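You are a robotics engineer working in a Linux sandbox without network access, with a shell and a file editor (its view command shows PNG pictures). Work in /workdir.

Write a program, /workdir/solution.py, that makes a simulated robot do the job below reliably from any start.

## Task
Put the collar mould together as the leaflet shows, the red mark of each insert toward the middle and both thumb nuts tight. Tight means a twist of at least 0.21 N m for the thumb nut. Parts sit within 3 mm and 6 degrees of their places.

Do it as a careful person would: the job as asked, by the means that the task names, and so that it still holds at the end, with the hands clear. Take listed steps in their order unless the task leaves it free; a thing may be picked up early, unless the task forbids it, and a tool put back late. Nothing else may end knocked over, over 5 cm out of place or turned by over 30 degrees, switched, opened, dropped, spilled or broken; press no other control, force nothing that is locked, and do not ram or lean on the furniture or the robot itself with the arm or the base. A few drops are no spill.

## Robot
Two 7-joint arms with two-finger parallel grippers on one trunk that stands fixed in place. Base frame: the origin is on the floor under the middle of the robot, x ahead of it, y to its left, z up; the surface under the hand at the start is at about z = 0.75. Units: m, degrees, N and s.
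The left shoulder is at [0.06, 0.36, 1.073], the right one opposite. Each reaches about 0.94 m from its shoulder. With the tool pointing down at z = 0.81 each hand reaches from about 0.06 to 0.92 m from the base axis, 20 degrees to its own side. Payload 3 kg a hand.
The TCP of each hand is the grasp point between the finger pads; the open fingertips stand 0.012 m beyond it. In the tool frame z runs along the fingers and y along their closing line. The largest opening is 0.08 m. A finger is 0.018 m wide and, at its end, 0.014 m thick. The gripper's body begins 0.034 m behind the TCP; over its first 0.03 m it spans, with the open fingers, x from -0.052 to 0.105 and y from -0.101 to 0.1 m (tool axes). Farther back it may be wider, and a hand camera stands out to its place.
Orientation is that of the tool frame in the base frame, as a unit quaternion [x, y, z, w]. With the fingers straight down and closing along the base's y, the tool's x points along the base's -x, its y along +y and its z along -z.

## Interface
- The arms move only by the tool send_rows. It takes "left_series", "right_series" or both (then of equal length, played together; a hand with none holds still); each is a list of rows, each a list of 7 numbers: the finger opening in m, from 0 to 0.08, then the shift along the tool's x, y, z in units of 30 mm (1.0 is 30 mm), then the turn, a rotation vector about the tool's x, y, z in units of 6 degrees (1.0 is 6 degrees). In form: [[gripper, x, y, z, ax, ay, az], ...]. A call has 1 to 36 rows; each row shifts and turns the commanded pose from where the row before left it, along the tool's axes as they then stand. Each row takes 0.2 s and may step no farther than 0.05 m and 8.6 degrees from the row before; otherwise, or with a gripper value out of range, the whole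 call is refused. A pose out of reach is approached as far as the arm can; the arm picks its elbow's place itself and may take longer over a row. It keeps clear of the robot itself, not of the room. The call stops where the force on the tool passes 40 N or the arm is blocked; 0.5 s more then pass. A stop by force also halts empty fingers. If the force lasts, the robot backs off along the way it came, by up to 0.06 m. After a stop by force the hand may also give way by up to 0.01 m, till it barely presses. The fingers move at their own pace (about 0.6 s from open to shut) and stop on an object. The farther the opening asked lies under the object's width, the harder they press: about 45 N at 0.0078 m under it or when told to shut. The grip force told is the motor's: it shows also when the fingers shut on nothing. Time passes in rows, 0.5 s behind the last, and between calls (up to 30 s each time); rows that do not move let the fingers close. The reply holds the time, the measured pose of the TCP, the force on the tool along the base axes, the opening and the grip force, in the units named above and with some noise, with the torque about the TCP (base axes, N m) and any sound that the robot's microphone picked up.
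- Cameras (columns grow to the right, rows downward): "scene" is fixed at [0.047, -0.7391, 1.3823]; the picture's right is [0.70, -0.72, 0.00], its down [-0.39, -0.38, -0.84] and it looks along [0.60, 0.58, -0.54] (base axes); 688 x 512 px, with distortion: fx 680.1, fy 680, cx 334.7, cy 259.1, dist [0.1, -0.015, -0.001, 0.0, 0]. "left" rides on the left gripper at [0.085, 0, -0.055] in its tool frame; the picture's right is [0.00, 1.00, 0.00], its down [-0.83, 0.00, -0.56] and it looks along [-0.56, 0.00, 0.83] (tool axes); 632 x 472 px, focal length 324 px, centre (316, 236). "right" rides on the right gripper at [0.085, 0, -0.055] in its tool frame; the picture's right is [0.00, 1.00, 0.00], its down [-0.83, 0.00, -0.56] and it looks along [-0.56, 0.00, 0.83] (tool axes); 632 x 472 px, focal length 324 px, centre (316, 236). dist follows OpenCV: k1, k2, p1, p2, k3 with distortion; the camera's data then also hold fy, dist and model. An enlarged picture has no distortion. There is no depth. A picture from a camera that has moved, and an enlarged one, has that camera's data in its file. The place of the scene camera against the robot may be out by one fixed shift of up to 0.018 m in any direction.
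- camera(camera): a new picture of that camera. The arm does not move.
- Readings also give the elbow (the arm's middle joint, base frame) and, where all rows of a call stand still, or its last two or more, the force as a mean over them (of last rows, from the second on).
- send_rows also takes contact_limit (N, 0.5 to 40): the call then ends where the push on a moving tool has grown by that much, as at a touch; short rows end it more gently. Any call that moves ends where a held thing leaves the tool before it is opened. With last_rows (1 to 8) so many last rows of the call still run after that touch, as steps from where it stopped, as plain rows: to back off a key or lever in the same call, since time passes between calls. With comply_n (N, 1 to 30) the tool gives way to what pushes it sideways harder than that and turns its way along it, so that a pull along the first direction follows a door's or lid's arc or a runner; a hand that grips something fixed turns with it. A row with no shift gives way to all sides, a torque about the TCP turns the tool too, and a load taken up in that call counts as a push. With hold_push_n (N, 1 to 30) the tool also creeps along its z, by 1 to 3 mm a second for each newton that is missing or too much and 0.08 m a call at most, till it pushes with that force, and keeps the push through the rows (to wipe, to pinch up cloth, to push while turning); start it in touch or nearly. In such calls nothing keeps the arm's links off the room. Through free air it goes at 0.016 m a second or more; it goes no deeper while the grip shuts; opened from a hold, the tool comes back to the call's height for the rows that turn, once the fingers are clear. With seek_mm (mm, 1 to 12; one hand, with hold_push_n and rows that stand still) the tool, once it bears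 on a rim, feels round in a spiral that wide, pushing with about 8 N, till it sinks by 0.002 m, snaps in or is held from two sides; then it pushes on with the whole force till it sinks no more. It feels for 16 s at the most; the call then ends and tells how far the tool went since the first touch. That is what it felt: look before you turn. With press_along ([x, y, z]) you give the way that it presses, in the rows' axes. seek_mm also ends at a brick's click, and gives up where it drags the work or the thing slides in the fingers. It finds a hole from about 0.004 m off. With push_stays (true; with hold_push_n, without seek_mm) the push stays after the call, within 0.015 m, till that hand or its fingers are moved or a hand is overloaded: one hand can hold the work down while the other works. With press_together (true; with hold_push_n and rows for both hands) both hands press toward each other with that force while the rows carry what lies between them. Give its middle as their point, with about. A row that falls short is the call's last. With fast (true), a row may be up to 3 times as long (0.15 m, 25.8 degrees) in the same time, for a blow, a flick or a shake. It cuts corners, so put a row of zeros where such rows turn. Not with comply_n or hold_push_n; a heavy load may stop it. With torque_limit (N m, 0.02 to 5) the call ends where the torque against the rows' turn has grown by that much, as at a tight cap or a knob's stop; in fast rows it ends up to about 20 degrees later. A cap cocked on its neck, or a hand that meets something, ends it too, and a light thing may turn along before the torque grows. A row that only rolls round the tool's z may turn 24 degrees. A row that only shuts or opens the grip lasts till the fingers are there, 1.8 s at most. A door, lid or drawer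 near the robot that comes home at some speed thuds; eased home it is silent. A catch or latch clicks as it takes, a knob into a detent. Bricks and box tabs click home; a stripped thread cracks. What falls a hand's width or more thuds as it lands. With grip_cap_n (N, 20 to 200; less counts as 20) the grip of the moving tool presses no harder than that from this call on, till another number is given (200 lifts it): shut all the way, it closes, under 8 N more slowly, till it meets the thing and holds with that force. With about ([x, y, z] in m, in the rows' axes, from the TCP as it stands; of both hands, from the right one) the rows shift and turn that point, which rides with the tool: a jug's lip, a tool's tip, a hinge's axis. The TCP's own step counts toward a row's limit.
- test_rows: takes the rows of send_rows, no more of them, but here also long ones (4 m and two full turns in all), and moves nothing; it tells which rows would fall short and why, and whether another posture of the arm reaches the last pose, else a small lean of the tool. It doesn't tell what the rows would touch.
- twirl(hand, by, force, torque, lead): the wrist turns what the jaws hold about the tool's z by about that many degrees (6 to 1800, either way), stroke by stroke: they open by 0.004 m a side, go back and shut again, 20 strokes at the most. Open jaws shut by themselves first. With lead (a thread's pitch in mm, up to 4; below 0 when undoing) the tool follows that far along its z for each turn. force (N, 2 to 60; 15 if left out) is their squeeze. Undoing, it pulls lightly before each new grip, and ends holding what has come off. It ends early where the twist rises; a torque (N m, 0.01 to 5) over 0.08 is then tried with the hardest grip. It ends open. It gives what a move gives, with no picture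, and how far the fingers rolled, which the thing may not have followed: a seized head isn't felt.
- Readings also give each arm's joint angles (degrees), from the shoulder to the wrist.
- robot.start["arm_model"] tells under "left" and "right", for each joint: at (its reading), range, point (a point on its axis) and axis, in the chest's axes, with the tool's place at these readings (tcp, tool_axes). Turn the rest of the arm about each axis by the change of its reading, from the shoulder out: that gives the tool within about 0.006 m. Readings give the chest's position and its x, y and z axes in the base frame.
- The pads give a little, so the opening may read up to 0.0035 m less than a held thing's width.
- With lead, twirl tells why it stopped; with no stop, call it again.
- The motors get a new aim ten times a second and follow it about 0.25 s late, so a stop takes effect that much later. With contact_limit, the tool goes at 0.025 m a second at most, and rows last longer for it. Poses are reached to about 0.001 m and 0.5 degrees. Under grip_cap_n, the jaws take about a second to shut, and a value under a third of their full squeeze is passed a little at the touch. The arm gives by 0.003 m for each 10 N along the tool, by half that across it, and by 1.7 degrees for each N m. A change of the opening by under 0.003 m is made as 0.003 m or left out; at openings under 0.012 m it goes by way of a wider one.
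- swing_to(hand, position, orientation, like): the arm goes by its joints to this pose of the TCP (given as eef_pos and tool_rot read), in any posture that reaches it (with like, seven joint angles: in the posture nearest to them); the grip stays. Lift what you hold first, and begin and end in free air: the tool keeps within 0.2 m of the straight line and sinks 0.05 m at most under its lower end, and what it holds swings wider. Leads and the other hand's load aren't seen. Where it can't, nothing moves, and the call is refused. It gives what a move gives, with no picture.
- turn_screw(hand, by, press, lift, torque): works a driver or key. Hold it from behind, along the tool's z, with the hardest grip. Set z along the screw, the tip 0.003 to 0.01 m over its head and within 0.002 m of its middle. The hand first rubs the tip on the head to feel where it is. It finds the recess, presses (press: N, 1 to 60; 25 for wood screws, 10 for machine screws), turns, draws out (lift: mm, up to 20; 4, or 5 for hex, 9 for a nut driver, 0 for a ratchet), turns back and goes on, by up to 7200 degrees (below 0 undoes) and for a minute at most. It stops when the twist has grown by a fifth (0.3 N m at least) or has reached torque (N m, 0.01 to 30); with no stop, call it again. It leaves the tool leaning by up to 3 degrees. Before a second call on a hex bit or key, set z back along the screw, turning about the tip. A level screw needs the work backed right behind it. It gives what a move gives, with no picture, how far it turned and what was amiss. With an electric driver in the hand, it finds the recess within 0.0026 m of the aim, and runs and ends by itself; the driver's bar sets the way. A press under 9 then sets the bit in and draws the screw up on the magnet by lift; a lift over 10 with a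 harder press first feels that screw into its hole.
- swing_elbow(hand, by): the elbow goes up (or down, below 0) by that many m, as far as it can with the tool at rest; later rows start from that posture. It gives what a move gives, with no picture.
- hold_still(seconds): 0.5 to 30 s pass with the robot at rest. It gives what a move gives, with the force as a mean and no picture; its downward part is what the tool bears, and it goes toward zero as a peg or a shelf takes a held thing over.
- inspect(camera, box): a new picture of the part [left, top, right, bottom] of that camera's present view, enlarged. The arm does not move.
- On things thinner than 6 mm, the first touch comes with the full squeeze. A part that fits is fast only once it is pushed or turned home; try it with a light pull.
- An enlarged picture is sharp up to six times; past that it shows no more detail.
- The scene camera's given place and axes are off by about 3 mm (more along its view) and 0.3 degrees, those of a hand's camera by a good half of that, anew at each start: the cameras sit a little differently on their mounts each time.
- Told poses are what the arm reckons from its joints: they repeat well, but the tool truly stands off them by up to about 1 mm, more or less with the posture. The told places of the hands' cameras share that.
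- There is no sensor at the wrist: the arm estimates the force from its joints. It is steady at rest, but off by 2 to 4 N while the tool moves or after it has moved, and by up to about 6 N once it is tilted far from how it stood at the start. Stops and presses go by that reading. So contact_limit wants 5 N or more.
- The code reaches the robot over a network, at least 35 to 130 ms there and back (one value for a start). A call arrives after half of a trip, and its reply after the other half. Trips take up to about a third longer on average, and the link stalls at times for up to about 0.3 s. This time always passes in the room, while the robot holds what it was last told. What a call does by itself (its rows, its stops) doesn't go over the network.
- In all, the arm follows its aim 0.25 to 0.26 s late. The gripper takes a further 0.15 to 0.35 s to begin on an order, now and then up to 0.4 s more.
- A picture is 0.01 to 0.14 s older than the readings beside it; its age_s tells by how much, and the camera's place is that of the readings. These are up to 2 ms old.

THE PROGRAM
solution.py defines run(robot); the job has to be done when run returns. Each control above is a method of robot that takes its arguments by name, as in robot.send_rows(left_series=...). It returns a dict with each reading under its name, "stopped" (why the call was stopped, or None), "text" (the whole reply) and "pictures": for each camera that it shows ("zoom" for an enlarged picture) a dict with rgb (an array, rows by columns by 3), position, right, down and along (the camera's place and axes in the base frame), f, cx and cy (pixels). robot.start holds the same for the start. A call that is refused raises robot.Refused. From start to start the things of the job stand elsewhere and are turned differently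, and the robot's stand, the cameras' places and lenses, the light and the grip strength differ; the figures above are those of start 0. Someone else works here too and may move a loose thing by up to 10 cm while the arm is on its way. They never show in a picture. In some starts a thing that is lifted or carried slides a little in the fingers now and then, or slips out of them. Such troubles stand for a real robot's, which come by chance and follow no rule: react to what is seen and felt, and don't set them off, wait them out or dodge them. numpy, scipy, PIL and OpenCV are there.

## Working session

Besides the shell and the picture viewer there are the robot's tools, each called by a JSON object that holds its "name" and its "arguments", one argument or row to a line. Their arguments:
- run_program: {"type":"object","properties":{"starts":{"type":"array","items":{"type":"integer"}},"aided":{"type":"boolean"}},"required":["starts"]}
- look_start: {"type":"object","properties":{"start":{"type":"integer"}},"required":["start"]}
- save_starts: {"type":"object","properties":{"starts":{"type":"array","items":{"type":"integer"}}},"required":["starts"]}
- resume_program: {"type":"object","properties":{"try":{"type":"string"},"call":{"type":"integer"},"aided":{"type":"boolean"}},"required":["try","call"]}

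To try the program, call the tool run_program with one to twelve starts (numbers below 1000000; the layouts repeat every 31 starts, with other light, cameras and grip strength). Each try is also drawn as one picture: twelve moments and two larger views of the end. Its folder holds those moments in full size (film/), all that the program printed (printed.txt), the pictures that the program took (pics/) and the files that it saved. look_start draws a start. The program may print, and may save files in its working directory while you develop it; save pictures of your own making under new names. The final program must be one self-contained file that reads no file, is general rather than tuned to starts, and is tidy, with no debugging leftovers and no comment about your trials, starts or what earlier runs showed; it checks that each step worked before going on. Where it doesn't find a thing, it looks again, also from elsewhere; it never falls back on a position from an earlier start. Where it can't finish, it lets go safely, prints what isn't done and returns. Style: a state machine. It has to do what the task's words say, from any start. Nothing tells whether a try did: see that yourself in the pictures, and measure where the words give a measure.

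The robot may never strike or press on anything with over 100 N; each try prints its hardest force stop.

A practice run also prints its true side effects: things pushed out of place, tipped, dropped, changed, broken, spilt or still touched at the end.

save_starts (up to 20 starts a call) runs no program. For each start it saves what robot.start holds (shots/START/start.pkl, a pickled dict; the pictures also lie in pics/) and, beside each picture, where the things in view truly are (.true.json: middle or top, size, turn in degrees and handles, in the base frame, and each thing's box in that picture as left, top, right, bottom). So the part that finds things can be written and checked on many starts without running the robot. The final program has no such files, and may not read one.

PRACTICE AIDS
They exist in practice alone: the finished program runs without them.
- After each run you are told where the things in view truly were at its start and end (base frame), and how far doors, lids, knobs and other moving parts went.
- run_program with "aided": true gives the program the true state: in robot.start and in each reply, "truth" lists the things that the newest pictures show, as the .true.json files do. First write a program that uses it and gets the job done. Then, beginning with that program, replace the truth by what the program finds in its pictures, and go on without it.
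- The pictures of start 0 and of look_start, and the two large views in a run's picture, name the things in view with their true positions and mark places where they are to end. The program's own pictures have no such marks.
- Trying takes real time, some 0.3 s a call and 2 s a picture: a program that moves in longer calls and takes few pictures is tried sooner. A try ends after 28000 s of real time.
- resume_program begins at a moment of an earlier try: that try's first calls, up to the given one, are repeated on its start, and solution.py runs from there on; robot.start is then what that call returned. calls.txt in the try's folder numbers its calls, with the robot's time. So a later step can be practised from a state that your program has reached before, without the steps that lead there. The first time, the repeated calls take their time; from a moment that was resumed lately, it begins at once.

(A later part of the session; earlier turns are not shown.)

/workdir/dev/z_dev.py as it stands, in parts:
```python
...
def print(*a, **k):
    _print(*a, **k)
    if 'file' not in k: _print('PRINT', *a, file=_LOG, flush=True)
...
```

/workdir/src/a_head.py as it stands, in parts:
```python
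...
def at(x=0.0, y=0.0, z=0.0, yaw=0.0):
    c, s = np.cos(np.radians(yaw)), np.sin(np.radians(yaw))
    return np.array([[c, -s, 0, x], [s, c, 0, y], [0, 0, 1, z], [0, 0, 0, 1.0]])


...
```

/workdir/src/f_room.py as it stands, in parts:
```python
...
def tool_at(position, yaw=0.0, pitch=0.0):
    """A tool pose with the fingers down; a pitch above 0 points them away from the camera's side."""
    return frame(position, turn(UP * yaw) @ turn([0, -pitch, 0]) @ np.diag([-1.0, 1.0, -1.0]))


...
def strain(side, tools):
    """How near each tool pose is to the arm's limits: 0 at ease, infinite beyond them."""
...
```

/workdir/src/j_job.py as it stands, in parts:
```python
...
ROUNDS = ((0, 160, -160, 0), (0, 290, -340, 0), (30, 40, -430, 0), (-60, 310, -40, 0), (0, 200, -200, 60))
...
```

```bash
cd /workdir && cat src/g_plan.py
```

```text
# ---------------------------------------------------------------- planning

GYRATION = 110.0        # radius at which the table's friction acts on the base
STEEPEST = 52.0         # pitch of the tool
WALL = 480.0            # y up to which there is room beside the table's left end, at the least
PIN_DROP = 7.0          # by which a pin that is held aslant is left to slide into its hole
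SPINS = np.array([at(yaw=yaw) for yaw in range(0, 360, 15)])


@dataclass
class Leg:
    """One carry: a hand takes a thing that lies at start and brings it to a goal."""
    cost: float
    side: str
    thing: Thing
    start: np.ndarray
    grasp: np.ndarray
    goal: np.ndarray
    width: float            # between the fingers; 0 if the thing is only drawn along under their tips
    seat: Seat = None
    back: bool = False      # the thing only returns to where it was taken


@dataclass
class Pull:
    """A move of the base, which is too heavy to lift: where on its axis it is held, and the poses that it passes."""
    handle: float
    way: np.ndarray
    width: float            # between the fingers


def best_first(legs):
    return sorted((leg for leg in legs if np.isfinite(leg.cost)), key=lambda leg: leg.cost)


def opening_for(kind, width):
    return width + {PLATE: 19, INSERT: 16}.get(kind, 12)


def relay_cost(kind):
    return {CORE_PIN: 14, PLATE: 9, GUIDE_PIN: 5}.get(kind, 3.5)


@lru_cache(None)
def grasps(kind):
    """Tool poses in the frame of an upright thing, by yaw and by pitch, and what each one costs."""
    yaws = np.arange(0, 360, {PLATE: 180, BASE: 90}.get(kind, 15))
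    pitches = PITCHES[:{PLATE: 5, BASE: 7}.get(kind)]
    tools = []
    for yaw, pitch in itertools.product(yaws, pitches):
        short = heading(yaw) * np.sign(pitch) * kind.width / 4 * (abs(pitch) > 35)
        raised = min(abs(pitch) / 8, 3) if kind in (PLATE, BASE) else 0
        tools.append(tool_at(UP * (kind.hold - 2 + raised) - short, yaw, pitch) @ at(z=-2))
    skew = np.abs(wrap(yaws, 60)) / 8 * (kind is INSERT)
    return np.reshape(tools, (len(yaws), len(pitches), 4, 4)), skew[:, None] + np.abs(pitches) / 16


def overhang(tool, direction):
    """How far the fingertips reach from the grasp point against a direction."""
    return 9 * abs(tool[:3, 0] @ direction) - FINGERTIP * (tool[:3, 2] @ direction)


def clear_grasps(kind, pose, options, relief, margin):
    """Grasps raised till the fingertips are clear, as far as the pads then still meet the part's axis."""
    axis = apply(pose, np.linspace(kind.sunk + 1, kind.top - 1, 12)[:, None] * UP)
    for tool, cost in options:
        width = width_at(kind, inverse(pose) @ tool)
        tips = hand_outline(round(opening_for(kind, width)))[0]
        tool = at(z=max(0, relief.lift(tool[None], tips, margin)[0] + 1)) @ tool
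        x, _, z = apply(inverse(tool), axis).T
        if ((np.abs(x) < 8.5) & (np.abs(z - 2) < 7.5)).any():
            yield tool, width, cost


def slanting_grasps(kind, pose):
    """Tool poses that take a toppled part across its axis so that it can be turned upright, and what each costs."""
    capsized, axis = tilt_of(pose) > 155, pose[:3, 2]
    yaws = bearing(pose) + np.arange(0, 360, 60 if capsized else 180)
    for yaw, pitch in itertools.product(yaws, (-50, 27) if capsized else (-50, -44, -37, -29, -20, 10, 20, 29, 40)):
        tool = tool_at(pose[:3, 3], yaw, pitch)
        along = kind.top if capsized else kind.sunk + 1 + overhang(tool, axis)
        yield at(*along * axis) @ tool, 0


def shifting_grasps(kind, pose):
    """Tool poses that take a toppled part from above, also where it lies against something, and what each costs."""
    lying, capsized = abs(tilt_of(pose) - 90) < 12, tilt_of(pose) > 155
    yaws = range(0, 360, 30 if capsized else 90 if lying else 180)
    stations = (0, 7, 14) if kind in PINS else (0, kind.top / 4)
    for yaw, pitch, station, aside in itertools.product(yaws, (0, 12, -12, 29, -29), stations, (0, 7, -7)):
        by_ends = lying and yaw % 180 > 0
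        point = apply(pose, kind.middle + UP * station) + aside * heading(bearing(pose) + yaw)
        if not (by_ends and station):
            yield tool_at(point, bearing(pose) + yaw, pitch), by_ends + abs(pitch) / 16 + abs(aside) / 7 + station / 14


def width_at(kind, hold):
    """The width of a part between the fingers; hold is the tool's pose in the part's frame."""
    return np.ptp(kind.shape.corners() @ hold[:3, 1])


@lru_cache(None)
def rim_of(kind):
    """Points on the outline of a thing, at its foot and at its top."""
    outline = kind.face if kind.period else ring(kind.width / 2, sides=8)
    outline = rectangle(426, 195) + [0, 97] if kind is LEAFLET else outline
    return Shape().loop(outline, 0, 16).loop(outline, kind.top, 16).points


def gap_between(a, b):
    rims = (apply(thing.pose, rim_of(thing.kind))[:, :2] for thing in (a, b))
    return cdist(*rims).min()


class Planner:
    """Chooses hands, grasps and places among the things as they are known now."""

    def __init__(self, things, room, shunned=(), ignored=()):
        self.things, self.room, self.shunned, self.ignored = things, room, shunned, ignored
        self.base = of_kind(things, BASE)[0]

    def without(self, thing):
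        return Relief([other for other in self.things if other is not thing and other not in self.ignored])

    def standing(self, side, tools, costs, opening, relief, margin=1):
        """These costs, and on top what it costs this hand to stand at each tool pose."""
        failures = sum((np.linalg.norm(tools[..., :3, 3] - tool[:3, 3], axis=-1) < 20)
                       & (np.linalg.norm(tools[..., :3, :3] - tool[:3, :3], axis=(-1, -2)) < 0.42)
                       for hand, tool in self.shunned if hand == side)
        costs = costs + strain(side, tools) + np.where(failures < 3, 6 * failures, np.inf)
        leftmost = (tools[..., 1, :3] @ hand_outline(0)[1].T).max(-1) + tools[..., 1, 3]
        costs[leftmost > max(WALL, self.room[1, 1] + 115)] = np.inf
        reached = np.isfinite(costs)
        costs[reached] += relief.crowding(tools[reached], opening, margin)
        return costs

    def grasp_costs(self, side, kind, pose, relief, seated=False):
        """What it costs this hand to stand at each grasp of an upright thing at that pose."""
        tools, costs = grasps(kind)
        if seated and kind is INSERT:
            costs = np.where(np.arange(len(costs))[:, None] % 12, np.inf, costs)
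        return self.standing(side, pose @ tools, costs, opening_for(kind, kind.width), relief)

    def legs(self, thing, start, goal, relief, seat=None):
        """All single carries from an upright pose to a goal. Only an insert's mark fixes the goal's yaw."""
        kind, legs = thing.kind, []
        for side in SHOULDERS:
            here = self.grasp_costs(side, kind, start, relief)
            if not np.isfinite(here).any():
                continue
            there = self.grasp_costs(side, kind, goal, relief, seat is not None)
            count = len(here)
            for shift in (0,) if kind is INSERT else range(count):
                spun = goal @ at(yaw=shift * 360 / count)
                costs = here + np.roll(there, -shift, 0) + abs(wrap(yaw_of(spun) - yaw_of(start))) / 400
                best = np.unravel_index(costs.argmin(), costs.shape)
                legs.append(Leg(costs[best], side, thing, start, start @ grasps(kind)[0][best], spun, kind.width, seat))
        return best_first(legs)

    def spots(self, thing, relief, toward, avoid=None):
        """Free places on the table for a thing, those on its way first."""
        (near, right), (far, left) = self.room
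        places = np.array([(x, y, 0.0) for x in np.arange(near, far, 15) for y in np.arange(right, left, 20)])
        detour = np.linalg.norm(places - thing.place, axis=1) + 1.2 * np.linalg.norm(places - toward, axis=1)
        places, poses = places[np.argsort(detour)], []
        for yaw in {INSERT: range(0, 360, 45), PLATE: range(0, 180, 30)}.get(thing.kind, (0,)):
            points = places[:, None] + apply(at(yaw=yaw), np.vstack([rim_of(thing.kind), rim_of(thing.kind) / 3]))
            free = ((points[..., :2] >= self.room[0]) & (points[..., :2] <= self.room[1])).all((1, 2))
            for heights in (relief, avoid or relief):
                free &= heights.height(points, 8).max(1) == 0
            poses += [(index, yaw) for index in np.flatnonzero(free)]
        return [at(*places[index], yaw) for index, yaw in sorted(poses)]

    def relay(self, thing, seat, base_pose, future, avoid=None):
        """Carries to a free place from which one more carry takes the thing to its seat."""
        relief, target, legs = self.without(thing), base_pose @ seat.offset, []
        if not any(np.isfinite(self.grasp_costs(side, thing.kind, thing.pose, relief)).any() for side in SHOULDERS):
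            return legs
        for spot in self.spots(thing, relief, target[:3, 3], avoid):
            onward = self.legs(thing, spot, target, future, seat)[:1]
            for leg in self.legs(thing, thing.pose, spot, relief)[:1] if onward else ():
                leg.cost += onward[0].cost + relay_cost(thing.kind) + len(legs) / 60
                legs.append(leg)
            if len(legs) >= 60:
                break
        return legs

    def goals_for(self, thing, hold, seat, spots):
        """Where a toppled part can go from a slanting grasp: groups of poses, each with its fee and its seat."""
        kind, capsized, groups = thing.kind, tilt_of(thing.pose) > 155, []
        if not capsized and kind is not INSERT:
            groups.append((self.base.pose @ seat.offset @ at(z=PIN_DROP * (kind in PINS)) @ SPINS, 0, seat))
        for lean in (-103, 103) if capsized else {0, kind.lean, -kind.lean}:
            rest = at(z=2 * capsized) @ grounded(kind, turn(hold[:3, 1] * lean))
            groups.append((spots @ rest, relay_cost(kind) + abs(lean) / 20, None))
        return [group for group in groups if tilt_of(group[0][0] @ hold) > 180 - STEEPEST]

    def righting(self, thing, seat):
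        """The carries that bring a toppled part to its seat, onto its foot or to where it can be turned upright."""
        kind, relief, legs = thing.kind, self.without(thing), []
        spots = self.spots(thing, relief, (self.base.pose @ seat.offset)[:3, 3])
        spots = (np.array(spots[::len(spots) // 50 + 1])[:, None] @ SPINS[::2]).reshape(-1, 4, 4)
        flips = (np.eye(4), END_FOR_END) if kind in PINS else (np.eye(4),)

        def uprightings(pose, around):
            for start, side in itertools.product(pose @ flips, SHOULDERS):
                for grasp, width, _ in clear_grasps(kind, start, slanting_grasps(kind, start), around, 1):
                    hold = inverse(start) @ grasp
                    for goals, fee, goal_seat in self.goals_for(thing, hold, seat, spots):
                        fees = fee + np.linspace(0, 1, len(goals))
                        costs = self.standing(side, goals @ hold, fees, opening_for(kind, width), relief)
                        yield Leg(costs.min(), side, thing, start, grasp, goals[costs.argmin()], width, goal_seat)

        for leg in uprightings(thing.pose, relief):
            leg.cost += self.standing(leg.side, leg.grasp[None], 0, opening_for(kind, leg.width), relief)[0]
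            legs.append(leg)
        rest = at_rest(kind, min(kind.tilts[1:], key=lambda tilt: abs(tilt - tilt_of(thing.pose))))
        afterwards = np.full(len(spots), 15.0 if span(thing.middle, self.base.place) < 140 else np.inf)
        for leg in best_first(uprightings(rest, Relief([]))):
            costs = self.standing(leg.side, spots @ leg.grasp, leg.cost, opening_for(kind, leg.width) + 16, relief)
            afterwards = np.minimum(afterwards, costs)
        for flip, side in itertools.product(flips, SHOULDERS):
            start = thing.pose @ flip
            goals = spots @ grounded(kind, turn(-UP * bearing(thing.pose)) @ start[:3, :3])
            for grasp, width, cost in clear_grasps(kind, start, shifting_grasps(kind, start), relief, 0):
                opening = opening_for(kind, width)
                here = self.standing(side, grasp[None], cost + 5, opening, relief, 0)[0]
                costs = self.standing(side, goals @ inverse(start) @ grasp, here + afterwards, opening, relief)
                legs.append(Leg(costs.min(), side, thing, start, grasp, goals[costs.argmin()], width))
        return legs

    def toward_seat(self, seat):
        """The carries that bring a part to this seat or nearer to it, the best first. One on the mould goes first."""
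        legs, parts, mould = [], of_kind(self.things, seat.kind), Relief([self.base])
        for thing in [part for part in parts if mould.height(part.middle, 3)] or parts:
            if thing.toppled and thing.kind is not PLATE:
                legs += self.righting(thing, seat)
                continue
            relief = self.without(thing)
            direct = self.legs(thing, thing.pose, self.base.pose @ seat.offset, relief, seat)
            easy = direct and direct[0].cost < 4
            legs += direct + ([] if easy else self.relay(thing, seat, self.base.pose, relief))
        return best_first(legs)

    def shoves(self, kind):
        """The ways to draw a part of this kind into the open under the shut fingertips, the best first."""
        legs, (yaws, pitches) = [], np.transpose(list(itertools.product(range(0, 360, 20), (0, 15, 29))))
        tips = np.array([tool_at((0, 0, 0), yaw, pitch) @ at(-7 * (pitch > 0), 0, -FINGERTIP) for yaw, pitch in zip(yaws, pitches)])
        for thing, angle, side in itertools.product(of_kind(self.things, kind), range(0, 360, 30), SHOULDERS):
            relief, shift = self.without(thing), 40 * heading(angle)
            points, end = apply(thing.pose, thing.shape.points), (thing.middle + shift)[:2]
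            cost = sum((relief.height(points + share * shift, 8) > points[:, 2].min()).mean() for share in (0.3, 0.6, 1))
            cost = 10 * cost + span(end, np.clip(end, *self.room)) / 3
            tools = at(*thing.middle[:2], Relief([thing]).height(thing.middle, 1)) @ tips
            costs = sum(self.standing(side, at(*way, 3) @ tools, cost + pitches / 12, 0, relief) for way in ((0, 0), shift[:2]))
            legs.append(Leg(costs.min(), side, thing, thing.pose, tools[costs.argmin()], at(*shift) @ thing.pose, 0))
        return best_first(legs)

    def pulls(self, handle):
        """For many straight pulls at a handle on its axis, the poses that the base passes as it trails behind."""
        start, shares, ways = self.base.pose @ at(handle), np.linspace(0, 1, 7), []
        for shift in grid(210, 15):
            lag = wrap(yaw_of(start) + 180 * (handle < 0) - np.degrees(np.arctan2(shift[1], shift[0])))
            fading = np.exp(-shares * np.linalg.norm(shift) * abs(handle) / (STUD ** 2 + GYRATION ** 2))
            turns = 2 * np.degrees(np.arctan(np.tan(np.radians(lag / 2)) * fading)) - lag
            if not handle or abs(lag) < 110:
                ways.append([at(*share * shift) @ start @ at(yaw=yaw) @ at(-handle) for share, yaw in zip(shares, turns)])
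        return np.array(ways)

    def blocking(self, ways):
        """The other things and, for each way of the base, which of them stand in it."""
        others = [thing for thing in self.things if thing is not self.base]
        ways = np.linalg.inv(ways)
        blocked = np.zeros((len(ways), len(others)), bool)
        for column, thing in enumerate(others):
            points = apply(thing.pose, rim_of(thing.kind))
            local = ways[..., :2, :3] @ points.T + ways[..., :2, 3:]
            gaps = (np.abs(local) - [[120], [48]]).max(-2).min(-1)
            blocked[:, column] = gaps.min(1) < np.minimum(11, gaps[:, 0] - 1)
        return others, blocked

    def filling(self, kind, seats, goals):
        """What it costs to fill these seats of one kind, for each pose of the base."""
        tools, costs = (table[:, :5] for table in grasps(kind))
        alone, parts = Relief([self.base]), of_kind(self.things, kind)
        seats = seats[:len(parts)]
        picks = np.array([[self.grasp_costs(side, kind, part.pose, self.without(part)) for side in SHOULDERS] for part in parts])
        table = np.zeros((len(seats), len(parts), len(goals)))
        for row, seat in enumerate(seats):
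            there = (self.base.pose @ seat.offset @ tools).reshape(-1, 4, 4)
            crowding = alone.crowding(there, opening_for(kind, kind.width))
            own = costs + crowding.reshape(costs.shape)
            if kind is INSERT:
                own[np.arange(len(own)) % 12 > 0] = np.inf
            places = np.stack([own + strain(side, goals[:, None, None] @ (seat.offset @ tools)) for side in SHOULDERS], 1)
            for column, pick in enumerate(picks):
                paired = pick[..., :5] + (places if kind is INSERT else places.min(2, keepdims=True))
                relayed = min(pick.min(), 20) + places.min((1, 2, 3)) + relay_cost(kind)
                table[row, column] = np.minimum(np.minimum(paired.min((1, 2, 3)), relayed), 60)
            if kind is NUT:
                table[row] += np.minimum(2 * places[..., 0].min((1, 2)), 60)
        orders = itertools.permutations(range(len(parts)), len(seats))
        return np.min([table[np.arange(len(seats)), list(order)].sum(0) for order in orders], 0)

    def base_grasps(self, handle, width):
        """Tool poses at a handle, in the base's frame, and for each hand what it costs to take hold there."""
        tools, costs = at(handle) @ grasps(BASE)[0].reshape(-1, 4, 4), grasps(BASE)[1].ravel()
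        opening, relief = opening_for(BASE, width), Relief(self.things)
        return tools, {side: self.standing(side, self.base.pose @ tools, costs, opening, relief) for side in SHOULDERS}

    def base_costs(self, seats, handle, width, ways):
        """What each pull costs, together with the work that it leaves the hands."""
        goals = ways[:, -1]
        tools, taking = self.base_grasps(handle, width)
        costs = np.min([(taking[side] + strain(side, goals[:, None] @ tools)).min(1) for side in SHOULDERS], 0)
        distance = np.linalg.norm((goals - self.base.pose) @ [handle, 0, 0, 1], axis=1)
        costs = np.where(distance > 1, costs / 2 + distance / 80 + 2 + (handle != 0), 0)
        others, blocked = self.blocking(ways)
        fees = [relay_cost(thing.kind) if thing.kind in (INSERT, NUT, BUSH, GUIDE_PIN) and not thing.toppled else np.inf
                for thing in others]
        costs += np.where(blocked, fees, 0).sum(1)
        corners = goals[:, :2, :3] @ lifted(BASE.face, 0).T + goals[:, :2, 3:]
        costs[((corners < self.room[0, :, None] - 3) | (corners > self.room[1, :, None] + 3)).any((1, 2))] = np.inf
        free = np.isfinite(costs)
        for kind in {seat.kind for seat in seats} & {thing.kind for thing in others} if free.any() else ():
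            costs[free] += self.filling(kind, [seat for seat in seats if seat.kind is kind], goals[free])
        for leaflet, seat in itertools.product(of_kind(self.things, LEAFLET), seats):
            x, y, _ = apply(inverse(leaflet.pose), (goals @ seat.offset)[:, :3, 3]).T
            gap = np.hypot(np.maximum(np.abs(x) - 213, 0), np.maximum(-y, 0))
            costs += np.where(gap < 54, 30, np.maximum(70 - gap, 0) / 40)
        return costs

    def best_pull(self, seats, away_from=()):
        """The pull that brings the base to where the hands can fill these seats; None if it stands well."""
        options, width = [], BASE.width if of_kind(seats, PLATE) else PLATE.width
        for handle in (0, -STUD, STUD):
            ways = self.pulls(handle)
            costs = self.base_costs(seats, handle, width, ways)
            for thing in away_from:
                outside = np.abs(np.linalg.inv(ways[:, -1]) @ [*thing.middle, 1])[:, :2] - (120, 48)
                costs += np.maximum(90 - np.linalg.norm(np.maximum(outside, 0), axis=1), 0) / 4
            options.append((costs.min(), Pull(handle, ways[costs.argmin()], width)))
        cost, pull = min(options, key=lambda option: option[0])
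        return pull if np.isfinite(cost) and not np.allclose(pull.way[0], pull.way[-1]) else None

    def toward_pull(self, pull, seats):
        """The carries that clear the base's way or, once that is clear, the pull itself."""
        others, blocked = self.blocking(pull.way[None])
        start, goal, legs = self.base.pose, pull.way[-1], []
        if blocked.any():
            way = [Thing(BASE, pose, self.base.shape) for pose in pull.way]
            return self.clearing(others[blocked[0].argmax()], seats, way[-1], way)
        tools, taking = self.base_grasps(pull.handle, pull.width)
        for side in SHOULDERS:
            costs = self.standing(side, goal @ tools, taking[side], opening_for(BASE, pull.width), Relief(others))
            legs.append(Leg(costs.min(), side, self.base, start, start @ tools[costs.argmin()], goal, pull.width))
        return best_first(legs)

    def clearing(self, thing, seats, base, avoid):
        """The carries that take an upright part away from some things, so that it can go into this base later."""
        future = Relief([base if other is self.base else other for other in self.things if other is not thing])
        return best_first(leg for seat in of_kind(seats, thing.kind) if not thing.toppled
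                          for leg in self.relay(thing, seat, base.pose, future, Relief(avoid)))

    def outlook(self, seat):
        """What the best next move toward a seat costs; a shove counts as dearer than a carry."""
        legs = self.toward_seat(seat)
        return legs[0].cost if legs else min((leg.cost + 30 for leg in self.shoves(seat.kind)), default=np.inf)

    def making_room(self, seats):
        """A pull or None, and the moves that let the fingers get at a part for the first seat, the best first."""
        mould, worthwhile = Relief([self.base]), self.outlook(seats[0]) - 5
        for part in of_kind(self.things, seats[0].kind):
            near = [thing for thing in self.things if thing is not part and thing.kind.hold and not thing.toppled
                    and gap_between(thing, part) < 90 and not (thing is self.base and mould.height(part.middle, 0))]
            near.sort(key=lambda thing: gap_between(thing, part) + 5 * relay_cost(thing.kind))
            around = Thing(part.kind, at(*part.middle[:2]), Shape().prism(ring(85 + part.kind.face.max()), 0, 1))
            for group in [[thing] for thing in near[:4]] + [near] * (len(near) > 1):
                helps = Planner(self.things, self.room, self.shunned, group).outlook(seats[0]) < worthwhile
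                for thing in group if helps else ():
                    pull = self.best_pull(seats, [part]) if thing is self.base else None
                    legs = self.toward_pull(pull, seats) if pull else self.clearing(thing, seats, self.base, [around])
                    if legs:
                        return pull, legs
        return None, self.shoves(seats[0].kind)
```

```bash
cd /workdir && cp -r src src_bak7 && cat src/[a-z]_*.py > dev/sol_now.py && cd dev && python - <<'E'
from sol_now import *
for x in (430,500,600,680,720):
  for n,(ahead,yl,yr,yaw) in enumerate(ROUNDS):
    for pitch in (-8,-20)[:2 if n==0 else 1]:
      o=[]
      for side,y in (('left',yl),('right',yr)):
        t=tool_at([max(x+ahead,430),y,325],-yaw*np.sign(y),pitch); k=0
        while np.isinf(strain(side,t)) and t[0,3]>450: t=at(-15)@t; k+=1
        o.append((side,round(float(strain(side,t)),1),k*15))
      print(x,n,pitch,o)
E
grep -l "cannot be turned" ../runs/04*/log.txt ../runs/03*/log.txt; grep -c "fell short" ../runs/04*/log.txt ../runs/03*/log.txt | grep -v ":0"
```

```text
430 0 -8 [('left', 0.1, 0), ('right', 0.1, 0)]
430 0 -20 [('left', 0.1, 0), ('right', 0.1, 0)]
430 1 -8 [('left', 0.1, 0), ('right', 0.0, 0)]
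430 2 -8 [('left', 0.1, 0), ('right', 0.0, 0)]
430 3 -8 [('left', 0.1, 0), ('right', 0.1, 0)]
430 4 -8 [('left', 0.0, 0), ('right', 0.0, 0)]
500 0 -8 [('left', 0.1, 0), ('right', 0.1, 0)]
500 0 -20 [('left', 0.1, 0), ('right', 0.1, 0)]
500 1 -8 [('left', 0.1, 0), ('right', 0.0, 0)]
500 2 -8 [('left', 0.1, 0), ('right', 0.0, 0)]
500 3 -8 [('left', 0.1, 0), ('right', 0.1, 0)]
500 4 -8 [('left', 0.0, 0), ('right', 0.0, 0)]
600 0 -8 [('left', 0.1, 0), ('right', 0.1, 0)]
600 0 -20 [('left', 0.1, 0), ('right', 0.1, 0)]
600 1 -8 [('left', 0.1, 0), ('right', 0.0, 0)]
600 2 -8 [('left', 0.1, 0), ('right', 0.0, 0)]
600 3 -8 [('left', 0.1, 0), ('right', 0.1, 0)]
600 4 -8 [('left', 0.0, 0), ('right', 0.0, 0)]
680 0 -8 [('left', 0.1, 0), ('right', 0.1, 0)]
680 0 -20 [('left', 0.6, 0), ('right', 0.6, 0)]
680 1 -8 [('left', 0.1, 0), ('right', 0.0, 0)]
680 2 -8 [('left', 1.3, 15), ('right', 0.0, 0)]
680 3 -8 [('left', 0.1, 0), ('right', 0.1, 0)]
680 4 -8 [('left', 0.0, 0), ('right', 0.0, 0)]
720 0 -8 [('left', 0.3, 0), ('right', 0.3, 0)]
720 0 -20 [('left', 1.2, 30), ('right', 1.2, 30)]
720 1 -8 [('left', 0.1, 0), ('right', 0.0, 0)]
720 2 -8 [('left', 1.0, 60), ('right', 0.4, 0)]
720 3 -8 [('left', 0.0, 0), ('right', 0.1, 0)]
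720 4 -8 [('left', 0.0, 0), ('right', 0.0, 0)]
../runs/044_start139/log.txt
../runs/044_start135/log.txt:24
../runs/032_start15/log.txt:1
../runs/033_start18/log.txt:1
../runs/033_start19/log.txt:1
../runs/033_start29/log.txt:25
../runs/034_start5/log.txt:4
../runs/037_start17/log.txt:2
```

```bash
cd /workdir && cat src/b_shape.py src/c_models.py
```

```text
# ---------------------------------------------------------------- shapes

def ring(radius, x=0.0, sides=24):
    angles = np.arange(sides) * 2 * np.pi / sides
    return np.stack([x + radius * np.cos(angles), radius * np.sin(angles)], 1)


def hexagon(across_flats, x=0.0):
    return ring(across_flats / np.sqrt(3), x, 6)


def rectangle(length, width, corner=0.0):
    a, b = length / 2, width / 2
    if not corner:
        return np.array([(a, b), (-a, b), (-a, -b), (a, -b)])
    half = np.array([(a, b - corner), (a - corner, b), (corner - a, b), (-a, b - corner)])
    return np.vstack([half, -half])


def lifted(outline, z):
    return np.column_stack([outline, np.full(len(outline), float(z))])


class Shape:
    """What a camera sees of a thing: its edges, its round stems and the solids that hide edges."""

    def __init__(self):
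        self.points = np.zeros((0, 3))
        self.tangents = np.zeros((0, 3))
        self.sunken = np.zeros(0, bool)
        self.stems = []
        self.solids = []

    def _edges(self, points, tangents, sunken=False):
        self.points = np.vstack([self.points, points])
        self.tangents = np.vstack([self.tangents, np.broadcast_to(tangents, points.shape)])
        self.sunken = np.append(self.sunken, np.full(len(points), sunken))
        return self

    def line(self, a, b, step=2.0, sunken=False):
        a, b = np.array(a, float), np.array(b, float)
        count = max(1, int(round(np.linalg.norm(b - a) / step)))
        share = (np.arange(count)[:, None] + 0.5) / count
        return self._edges(a + share * (b - a), unit(b - a), sunken)

    def loop(self, outline, z, step=2.0, sunken=False):
        corners = lifted(outline, z)
        for a, b in zip(corners, np.roll(corners, -1, 0)):
            self.line(a, b, step, sunken)
        return self

    def circle(self, diameter, z, x=0.0, count=24, sunken=False):
        rim = ring(1.0, 0.0, count)
        points = lifted(rim * diameter / 2 + [x, 0], z)
        return self._edges(points, lifted(rim[:, ::-1] * [-1, 1], 0), sunken)

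    def solid(self, corners):
        corners = np.array(corners, float)
        planes = np.unique(np.round(ConvexHull(corners).equations, 6), axis=0)
        self.solids.append((corners, planes))
        return self

    def prism(self, outline, bottom, top):
        return self.solid(np.vstack([lifted(outline, bottom), lifted(outline, top)]))

    def stem(self, diameter, bottom, top, x=0.0):
        self.stems.append((np.array([x, 0, bottom], float), np.array([x, 0, top], float), diameter / 2))
        return self.prism(ring(diameter / 2, x, 16), bottom, top)

    def add(self, other, pose, edges=True):
        if edges:
            self.points = np.vstack([self.points, apply(pose, other.points)])
            self.tangents = np.vstack([self.tangents, other.tangents @ pose[:3, :3].T])
            self.sunken = np.append(self.sunken, other.sunken)
            self.stems += [(apply(pose, a), apply(pose, b), r) for a, b, r in other.stems]
        self.solids += [(apply(pose, corners), planes @ inverse(pose)) for corners, planes in other.solids]
        return self

    def hides(self, points, eye, grown):
        """Which points lie behind or within the solids, seen from the eye."""
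        hidden = np.zeros(len(points), bool)
        for _, planes in self.solids:
            start = points @ planes[:, :3].T + planes[:, 3] - grown
            end = planes[:, :3] @ eye + planes[:, 3] - grown
            crossing = start / np.where(np.abs(start - end) < 1e-9, 1e-9, start - end)
            enters = np.where(start > 0, np.where(end > 0, 2.0, crossing), 0.0).max(1)
            leaves = np.where((start <= 0) & (end > 0), crossing, 1.0).min(1)
            hidden |= enters < leaves
        return hidden

    def seen_from(self, eye):
        """Edge points and tangents that the eye, given in the shape's frame, can see."""
        points, tangents, sunken = [self.points], [self.tangents], [self.sunken]
        for a, b, radius in self.stems:
            axis = unit(b - a)
            toward = (eye - a) - axis * ((eye - a) @ axis)
            near = min(1.0, radius / (np.linalg.norm(toward) + 1e-9))
            count = max(3, int(np.linalg.norm(b - a) / 1.5))
            share = (np.arange(count)[:, None] + 0.5) / count
            for side in (-1, 1) if near < 1 else ():
                out = near * unit(toward) + side * np.sqrt(1 - near ** 2) * np.cross(axis, unit(toward))
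                points.append(a + share * (b - a) + radius * out)
                tangents.append(np.tile(axis, (count, 1)))
                sunken.append(np.zeros(count, bool))
        points, tangents, sunken = np.vstack(points), np.vstack(tangents), np.concatenate(sunken)
        visible = (sunken & (unit(eye - points)[:, 2] > 0.3)) | ~self.hides(points, eye, -0.4)
        return points[visible], tangents[visible]

    def corners(self):
        return np.vstack([corners for corners, _ in self.solids])


# ---------------------------------------------------------------- the parts

def fingers(opening):
    """Both fingers in the tool's frame, with the edges of their pads."""
    shape = Shape()
    for side in (-1, 1):
        def point(x, y, z):
            return x, side * (opening / 2 + y), z
        shape.line(point(9, 1, 9.5), point(9, 13, 9.5), 0.7)
        shape.line(point(9, 9.25, 8.5), point(9, 9.25, -4.5), 1).line(point(9, 14.1, 8.5), point(9, 14.1, -4.5), 1)
        shape.line(point(9, 1, -5.3), point(9, 8, -5.3), 1).line(point(-9, 1, -5.3), point(-9, 5, -5.3), 1)
        shape.line(point(-9, 0, 0), point(-9, 0, -5), 1)
        shape.solid([point(x, y, z) for x in (-9, 9) for y in (0, 14.1) for z in (-5.3, 9.5)])
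        shape.solid([point(x, y, -5.3) for x in (-9, 9) for y in (7, 16)]
                    + [point(x, y, -40) for x in (-13, 13) for y in (18, 36)])
    return shape


POCKET, GUIDE_HOLE, STUD = 36.3, 74.2, 98.3
CORE_HOLES = (-84.5, -45.0)
PIN_HEIGHT = 41.0
LEAFLET_SLOPE = 55.5
PRINTED_BUSH = (102.0, 26.6)


def base_shape():
    outline = rectangle(240, 96, 5)
    shape = Shape().loop(outline, 30, 3).prism(outline, 0, 30)
    for side in (-1, 1):
        shape.loop(hexagon(45.6, side * POCKET), 30).circle(13, 30, side * GUIDE_HOLE)
        shape.stem(18, 30, 42, side * STUD).stem(7.9, 42, 69, side * STUD).circle(18, 42, side * STUD, 16)
        shape.line((-9, side * 2.4, 42), (9, side * 2.4, 42), 1.2)
    return shape.loop(rectangle(19, 16), 42).prism(rectangle(19, 16), 30, 42)


def insert_shape():
    shape = Shape().loop(hexagon(43.4), 25.5, 1.5).loop(hexagon(43.8), 0.3, 1.5).loop(hexagon(30.6), 25.5, 1.5)
    for corner in hexagon(43.9):
        shape.line((*corner, 2), (*corner, 24))
    return shape.circle(9.5, 18.4, sunken=True).circle(9.5, 0.2).prism(hexagon(43.6), 0.2, 25.4)


def pin_shape(diameter, tip):
    levels = ((tip, 0), (diameter, 3), (diameter, PIN_HEIGHT - 3), (tip, PIN_HEIGHT))
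    shape = Shape().stem(diameter, 3, PIN_HEIGHT - 3)
    for width, z in levels:
        shape.circle(width, max(z, 0.3))
    return shape.solid(np.vstack([lifted(ring(width / 2, sides=8), z) for width, z in levels]))


def plate_shape():
    outline = rectangle(230, 55.6, 4)
    shape = Shape().loop(outline, 11.8, 3).circle(15.1, 11.8).prism(outline, 0, 11.6)
    for side in (-1, 1):
        shape.circle(10.9, 11.8, side * POCKET).circle(13.6, 11.8, side * GUIDE_HOLE).circle(10, 11.8, side * STUD)
    return shape


def bush_shape():
    shape = Shape().circle(23, 22.8, count=48).circle(24, 12, count=48).circle(10.9, 22.8).circle(13.8, 1.2)
    return shape.circle(12, 0.2).stem(24, 12, 22.4).stem(13.8, 0.4, 12)


def nut_shape():
    shape = Shape().circle(30, 17.7, count=48).circle(30.4, 8.2, count=48).circle(8.4, 17.9, count=32, sunken=True)
    return shape.circle(17, 0.2, count=32).circle(8.4, 0.2).stem(30.5, 8.4, 17.3).stem(17, 0.2, 8.4)


def block_shape():
    shape = Shape().loop(rectangle(196, 52), 17, 3).prism(rectangle(196, 52), 0, 17)
    return shape.circle(13, 17)


def leaflet_shape():
    """The sloping sheet with its boldest print. Its foot runs along x, and it leans toward y."""
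    sheet = Shape()
    sheet.add(Shape().loop(rectangle(172, 67, 3), 0, 5).loop(rectangle(164, 38), 0, 5), at(102, 47))
    sheet.add(Shape().circle(20, 0, -70.5, 12).circle(17, 0, 0, 12).circle(20, 0, 70.5, 12), at(102, 47))
    for a, b in (((-175, 52), (-175, 38)), ((-175, 38), (-48, 14)), ((-48, 14), (-31, 42))):
        sheet.line((*a, 0), (*b, 0), 4)
    shape = Shape().add(sheet, frame([0, 0, 0], turn([LEAFLET_SLOPE, 0, 0])))
    return shape.solid([(x, y, z) for x in (-213, 213) for y, z in ((0, 0), (195, 0), (195, 267), (183, 267))])


@dataclass(frozen=True, eq=False)
class Kind:
    name: str
    shape: Shape
    count: int
    tint: str
    period: float           # turn after which its outline repeats; 0 for a round thing
    top: float              # height of the face by which it is recognised
    face: np.ndarray        # outline of that face
    doubt: float            # share of its edges that has to be found
    width: float = 0.0      # between the fingers
    hold: float = 0.0       # height of the grasp point above its foot
    sunk: float = 0.0       # length of its foot that the fingers have to leave free
    tilts: tuple = (0,)     # at which it can come to rest
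    lean: float = 0.0       # from which it falls back on its foot

    @property
    def middle(self):
        return UP * self.shape.points[:, 2].max() / 2


BASE = Kind("mould base", base_shape(), 1, "steel", 180, 30, rectangle(240, 96, 5), 0.35, 18, 46)
BLOCK = Kind("pin block", block_shape(), 1, "blue", 180, 17, rectangle(196, 52), 0.45)
LEAFLET = Kind("leaflet", leaflet_shape(), 1, "copper", 360, 38.7, ring(6), 0.42)
PLATE = Kind("cover plate", plate_shape(), 1, "steel", 180, 11.8, rectangle(230, 56), 0.5, 56, 15)
INSERT = Kind("cavity insert", insert_shape(), 2, "brass", 60, 25.5, hexagon(43), 0.35, 44, 28, 4, (0, 90, 180), 30)
NUT = Kind("thumb nut", nut_shape(), 2, "brass", 0, 17.8, ring(14), 0.3, 30.5, 19, 7, (0, 48, 90, 180), 18)
BUSH = Kind("sprue bush", bush_shape(), 1, "copper", 0, 22.8, ring(11), 0.3, 24, 26, 12, (0, 67, 90, 180), 9)
GUIDE_PIN = Kind("guide pin", pin_shape(11.95, 8.6), 2, "black", 0, 38, ring(4), 0.2, 12, 37, 20, (0, 90))
CORE_PIN = Kind("core pin", pin_shape(9.05, 5.7), 2, "steel", 0, 38, ring(4), 0.16, 9, 40, 20, (0, 90))
KINDS = (BASE, BLOCK, LEAFLET, PLATE, INSERT, NUT, BUSH, GUIDE_PIN, CORE_PIN)
PINS = (GUIDE_PIN, CORE_PIN)
END_FOR_END = frame(UP * PIN_HEIGHT, turn([180, 0, 0]))     # a pin is the same either way up
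FLOORS = (0, 17, 30, 42, 54)    # the table and the tops of the pin block, the base, the inserts and the plate
PERCHES = (0, 8, 17, 24, 30, 36, 42, 48, 54, 62, 70)     # heights of the lowest point of a part that leans on them


def grounded(kind, rotation):
    """The pose of a part that is turned like this and rests on the table, its middle over the origin."""
    x, y, _ = rotation @ kind.middle
    return frame([-x, -y, -(kind.shape.corners() @ rotation[2]).min()], rotation)


@lru_cache(None)
def at_rest(kind, tilt):
    return grounded(kind, turn([0, tilt, 0]) @ turn(UP * 30 * (kind is INSERT and tilt == 90)))


def bearing(pose):
    """The direction along the table in which a part's top leans or, if it does not lean, its yaw."""
    return np.degrees(np.arctan2(pose[1, 2], pose[0, 2])) if 25 < tilt_of(pose) < 155 else yaw_of(pose)


def settled(kind, pose):
    """A measured pose, put right on the floor and at the tilt at which the part evidently rests."""
    x, y, z = apply(pose, kind.middle)
    for floor, tilt in itertools.product(FLOORS, kind.tilts):
        rest = at(x, y, floor, bearing(pose)) @ at_rest(kind, tilt)
        if abs(tilt - tilt_of(pose)) < 6 and abs(apply(rest, kind.middle)[2] - z) < 2.5:
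            return rest
    return pose


@dataclass(eq=False)
class Thing:
    kind: Kind
    pose: np.ndarray
    shape: Shape
    sure: bool = False      # it was seen closely from two sides

    @property
    def place(self):
        return self.pose[:3, 3]

    @property
    def middle(self):
        return apply(self.pose, self.kind.middle)

    @property
    def toppled(self):
        return tilt_of(self.pose) > 25


@dataclass(eq=False)
class Seat:
    """A part's place in the mould."""
    kind: Kind
    offset: np.ndarray      # in the base's frame
    entry: float            # height of the part's foot at which it meets the mould
    host: object = None     # the seat of the part that has the hole for it
    filled: bool = False
    tight: bool = False


def leaflet_steps():
    inserts = [Seat(INSERT, at(side * POCKET, 0, 16, 90 + side * 90), 30) for side in (-1, 1)]
    plate = Seat(PLATE, at(0, 0, 42), 70)
    return (inserts + [Seat(CORE_PIN, insert.offset, 35, insert) for insert in inserts]
            + [Seat(GUIDE_PIN, at(side * GUIDE_HOLE, 0, 16), 30) for side in (-1, 1)]
            + [plate, Seat(BUSH, at(0, 0, 42), 54, plate)]
            + [Seat(NUT, at(side * STUD, 0, 63), 70) for side in (-1, 1)])


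def of_kind(things, kind):
    return [thing for thing in things if thing.kind is kind]


def unmoved(kind, before, after):
    return any(span(a.place, b.place) < 5 for a in of_kind(before, kind) for b in of_kind(after, kind))


def among(shape, pose, others):
    """A shape at this pose, with the things around it that may hide its edges."""
    result = Shape().add(shape, np.eye(4))
    for other in others:
        if span(other.place, pose[:3, 3]) < 260:
            result.add(other.shape, inverse(pose) @ other.pose, edges=False)
    return result
```

```bash
cd /workdir && cat src/d_view.py
```

```text
# ---------------------------------------------------------------- pictures

def sample(image, pixels):
    """Reads an image between its pixels; zero beyond its border."""
    flat = np.clip(np.nan_to_num(pixels, nan=-9), -9, 9999).astype(np.float32).reshape(-1, 2)
    count = len(flat)
    flat = np.vstack([flat, np.zeros((1000 - count % 1000, 2), np.float32)]).reshape(-1, 1000, 2)
    values = cv2.remap(image, flat, None, cv2.INTER_LINEAR).reshape(-1, *image.shape[2:])
    return values[:count].reshape(*pixels.shape[:-1], *image.shape[2:])


class View:
    """A picture from a hand camera, with what the hand hides of it."""

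    def __init__(self, picture, tool, opening, mount=None):
        self.rgb = np.asarray(picture["rgb"])[..., :3].astype(np.float32)
        self.size = np.array(self.rgb.shape[1::-1])
        self.focal = picture["f"]
        self.middle = np.array([picture["cx"], picture["cy"]]) - 0.5
        self.tool, self.opening = tool, opening
        self.cover = Shape().add(fingers(opening), tool, edges=False)
        axes = Rotation.from_matrix(np.column_stack([picture["right"], picture["down"], picture["along"]]))
        told = frame(np.array(picture["position"]) * 1000 - TABLE_ORIGIN, axes.as_matrix())
        self.remount(inverse(tool) @ told if mount is None else mount)
        tone = cv2.GaussianBlur(np.log(self.rgb + 20), (0, 0), 0.9)
        self.slope_u = cv2.Sobel(tone, -1, 1, 0, scale=1 / 8)
        self.slope_v = cv2.Sobel(tone, -1, 0, 1, scale=1 / 8)
        self.grain = max(0.002, float(np.median(np.linalg.norm(self.slope_u[::4, ::4], axis=2))))

    def remount(self, mount):
        self.mount = mount
        self.camera = self.tool @ mount
        self.eye = self.camera[:3, 3]

    @cached_property
    def tints(self):
        """For each tint, the pixels that have it, judged against the colour of the table."""
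        tone = np.log(cv2.GaussianBlur(self.rgb, (0, 0), 0.8) + 6)
        low, high = np.percentile(tone[..., 1], (55, 90))
        tone -= np.median(tone[(tone[..., 1] >= low) & (tone[..., 1] <= high)], 0)
        light, red, blue = tone[..., 1], tone[..., 0] - tone[..., 1], tone[..., 2] - tone[..., 1]
        grey = (np.abs(red) < 0.3) & (np.abs(blue) < 0.3)
        return {"brass": (blue < -0.38) & (red < -0.65 * blue), "blue": blue - red > 0.45, "steel": grey,
                "copper": (red > 0.22) & (red > -0.65 * blue) & (blue < -0.08), "black": grey & (light < -0.75),
                "table": (light > -0.35) & (np.abs(red) < 0.15) & (np.abs(blue) < 0.2)}

    def project(self, points):
        local = (points - self.eye) @ self.camera[:3, :3]
        depth = np.where(local[..., 2:] > 5, local[..., 2:], np.nan)
        return np.nan_to_num(self.middle + self.focal * local[..., :2] / depth, nan=-1e4)

    def on_level(self, pixels, z):
        """Where the rays through these pixels meet the level z."""
        flat = (np.asarray(pixels, float) - self.middle) / self.focal
        rays = np.concatenate([flat, np.ones_like(flat[..., :1])], -1) @ self.camera[:3, :3].T
        return self.eye + rays * (z - self.eye[2]) / np.minimum(rays[..., 2:], -1e-3)

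    def inside(self, pixels, margin=3):
        return np.all((pixels > margin) & (pixels < self.size - 1 - margin), -1)

    def pixel_size(self, point):
        return np.linalg.norm(point - self.eye) / self.focal

    def mask(self, shape, pose=np.eye(4), grown=0):
        """The pixels that a shape covers."""
        image = np.zeros(self.rgb.shape[:2], np.uint8)
        for corners, _ in shape.solids:
            pixels = self.project(apply(pose, corners))
            pixels = pixels[pixels[:, 0] > -1e4]
            if len(pixels) > 2:
                cv2.fillConvexPoly(image, cv2.convexHull(np.clip(pixels, -9e3, 9e3).astype(np.int32)), 1)
        return cv2.dilate(image, np.ones((2 * grown + 1, 2 * grown + 1), np.uint8)) > 0

    def edges(self, shape, pose, covered=True):
        """The shape's visible edge points in the world, with their pixels and picture normals."""
        points, tangents = shape.seen_from(apply(inverse(pose), self.eye))
        points, tangents = apply(pose, points), tangents @ pose[:3, :3].T
        pixels = self.project(points)
        keep = self.inside(pixels)
        if covered:
            keep[keep] = ~self.cover.hides(points[keep], self.eye, 1.0)
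        points, pixels = points[keep], pixels[keep]
        along = unit(self.project(points + 0.2 * tangents[keep]) - pixels)
        return points, pixels, along[:, ::-1] * [-1, 1]

    def edginess(self, pixels, normals):
        """How clearly an edge with that normal passes through each pixel (0 to 1), and its strength."""
        du, dv = sample(self.slope_u, pixels), sample(self.slope_v, pixels)
        nu, nv = normals[..., :1], normals[..., 1:]
        across = ((du * nu + dv * nv) ** 2).sum(-1)
        along = ((du * nv - dv * nu) ** 2).sum(-1)
        clear = np.maximum(across - 3 * along, 0) / (across + along + (3.5 * self.grain) ** 2)
        return clear, np.sqrt(across)

    def edge_layers(self, count):
        """For that many directions of the normal, how clearly an edge passes close to each pixel."""
        energy = (self.slope_u ** 2 + self.slope_v ** 2).sum(2)
        for nu, nv in ring(1.0, sides=2 * count)[:count].astype(np.float32):
            across = ((self.slope_u * nu + self.slope_v * nv) ** 2).sum(2)
            yield cv2.dilate(np.maximum(4 * across - 3 * energy, 0) / (energy + (3.5 * self.grain) ** 2), None)

    def nearest_edges(self, pixels, normals, reach):
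        """For each pixel, the offset along its normal to the likeliest edge, and how clear that is."""
        steps = np.arange(-np.ceil(reach) - 1, np.ceil(reach) + 1.1, 0.5)
        clear, strength = self.edginess(pixels[:, None] + steps[:, None] * normals[:, None], normals[:, None])
        before, here, after = strength[:, :-2], strength[:, 1:-1], strength[:, 2:]
        merit = clear[:, 1:-1] * here ** 0.3 * ((here >= before) & (here > after))
        best = np.argmax(merit * np.exp(-(steps[1:-1] / reach) ** 2), 1)
        rows = np.arange(len(pixels))
        before, here, after = before[rows, best], here[rows, best], after[rows, best]
        fine = 0.25 * (before - after) / np.minimum(before - 2 * here + after, -1e-9)
        return steps[best + 1] + np.clip(fine, -0.25, 0.25), clear[rows, best + 1] * (merit[rows, best] > 0)


def fit(views, shape, pose, leeway, reach=2.0, axes=np.eye(3), covered=True):
    """Lays a shape's edges on those of the pictures.

    leeway tells how far the pose may shift along and turn about the axes. Returns the pose and
    the share of the visible edges that were found.
    """
    leeway = np.array(leeway, float) + 1e-6
    change, start, found = np.zeros(6), pose, []
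    for share in (1.0, 1.0, 0.7, 0.5, 0.35, 0.25, 0.2, 0.2):
        system, side, found = np.diag(1 / leeway ** 2), -change / leeway ** 2, []
        for view in views:
            points, pixels, normals = view.edges(shape, pose, covered)
            if len(points) < 6:
                continue
            size = view.pixel_size(points.mean(0))
            window = max(1.5, share * reach / size, 0.6 / size)
            offsets, clear = view.nearest_edges(pixels, normals, window)
            slope = np.stack([((view.project(points + 0.1 * axis) - pixels) * normals).sum(1) * 10
                              for axis in np.eye(3)], 1)
            jacobian = np.hstack([slope @ axes, np.radians(np.cross(points - pose[:3, 3], slope)) @ axes])
            weight = clear / (1 + (offsets / (0.5 * window)) ** 2) ** 2 / (4 * max(1.0, 0.4 / size) ** 2)
            system += jacobian.T @ (jacobian * weight[:, None])
            side += jacobian.T @ (weight * offsets)
            found.append((clear > 0.3) & (np.abs(offsets) < max(1.0, 0.7 / size)))
        change += np.linalg.solve(system, side)
        pose = frame(start[:3, 3] + axes @ change[:3], turn(axes @ change[3:]) @ start[:3, :3])
    found = np.concatenate(found) if found else np.zeros(0)
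    return pose, float(found.sum() / max(len(found), 30))


def agreement(view, shape, pose):
    """The share of a shape's visible edges that a picture shows."""
    points, pixels, normals = view.edges(shape, pose)
    size = view.pixel_size(pose[:3, 3])
    offsets, clear = view.nearest_edges(pixels, normals, max(1.5, 0.6 / size))
    return ((clear > 0.3) & (np.abs(offsets) < max(1.0, 0.7 / size))).sum() / max(len(points), 30)


def shifted_best(views, shape, poses, shifts, covered=True, sharp=False):
    """The best of many shifts of these poses, by the edges that each one meets; if sharp, shading does not count."""
    merits = np.zeros((len(poses), len(shifts)))
    for (row, pose), view in itertools.product(enumerate(poses), views):
        points, _, normals = view.edges(shape, pose, covered)
        if len(points) < 6:
            continue
        every = max(1, len(points) // 150)
        pixels, normals = view.project(points[::every] + shifts[:, None]), normals[::every]
        merit, strength = view.edginess(pixels, normals)
        if sharp:
            step = 0.6 * normals / view.pixel_size(points[0])
            beside = np.minimum(view.edginess(pixels + step, normals)[1], view.edginess(pixels - step, normals)[1])
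            merit *= np.clip(1 - beside / (strength + 1e-9), 0, 1)
        merits[row] += merit.mean(1)
    row, column = np.unravel_index(merits.argmax(), merits.shape)
    return at(*shifts[column]) @ poses[row] if merits.any() else poses[len(poses) // 2]


def turned(pose, vectors, pivot=np.zeros(3)):
    """A pose turned by each of these rotation vectors, about a point that is given in its own frame."""
    return [frame(apply(pose, pivot), turn(vector) @ pose[:3, :3]) @ at(*-pivot) for vector in vectors]


def grid(extent, step):
    line = np.arange(-int(extent / step), int(extent / step) + 1) * step
    return np.array([(x, y, 0.0) for x in line for y in line])


def find_mount(views):
    """The camera's true pose in the tool's frame, from where the open fingers show in its pictures."""
    mounts = []
    for view in views:
        shape = Shape().add(fingers(view.opening), at(*-view.mount[:3, 3]))
        shape.solids = []
        told = view.tool @ at(*view.mount[:3, 3])
        sight = unit(view.tool[:3, 3] - view.eye)
        shifts = np.vstack([grid(7, 0.6) @ view.camera[:3, :3].T + depth * sight for depth in range(-10, 11)])
        pose = shifted_best([view], shape, [told], shifts, covered=False)
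        pose, found = fit([view], shape, pose, (3, 3, 3, 0.15, 0.15, 0.15), 1.5, view.tool[:3, :3], covered=False)
        if found > 0.55:
            mounts.append(at(*view.mount[:3, 3]) @ inverse(pose) @ view.camera)
    if not mounts:
        return None
    rotation = Rotation.from_matrix([mount[:3, :3] for mount in mounts]).mean().as_matrix()
    return frame(np.median([mount[:3, 3] for mount in mounts], 0), rotation)


def toward_mark(views, pose):
    """An insert's pose, turned so that its x points to the red mark, and how plain that mark is."""
    patch = np.array([(radius, y, 25.7) for radius in (19.5, 21, 22.5) for y in (-1, 0, 1)])
    redness = np.zeros(6)
    for corner in range(6):
        points, tones = apply(pose @ at(yaw=60 * corner), patch), []
        for view in views:
            pixels = view.project(points)
            seen = view.inside(pixels) & ~view.cover.hides(points, view.eye, 1.0)
            tones += list(np.log(sample(view.rgb, pixels[seen]) + 6) @ [1, -1, 0])
        redness[corner] = np.percentile(tones, 70) if tones else np.nan
    redness = np.nan_to_num(redness, nan=np.nanmin(np.append(redness, 1)))
    second, first = np.argsort(redness)[-2:]
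    return pose @ at(yaw=60 * first), redness[first] - redness[second]
```

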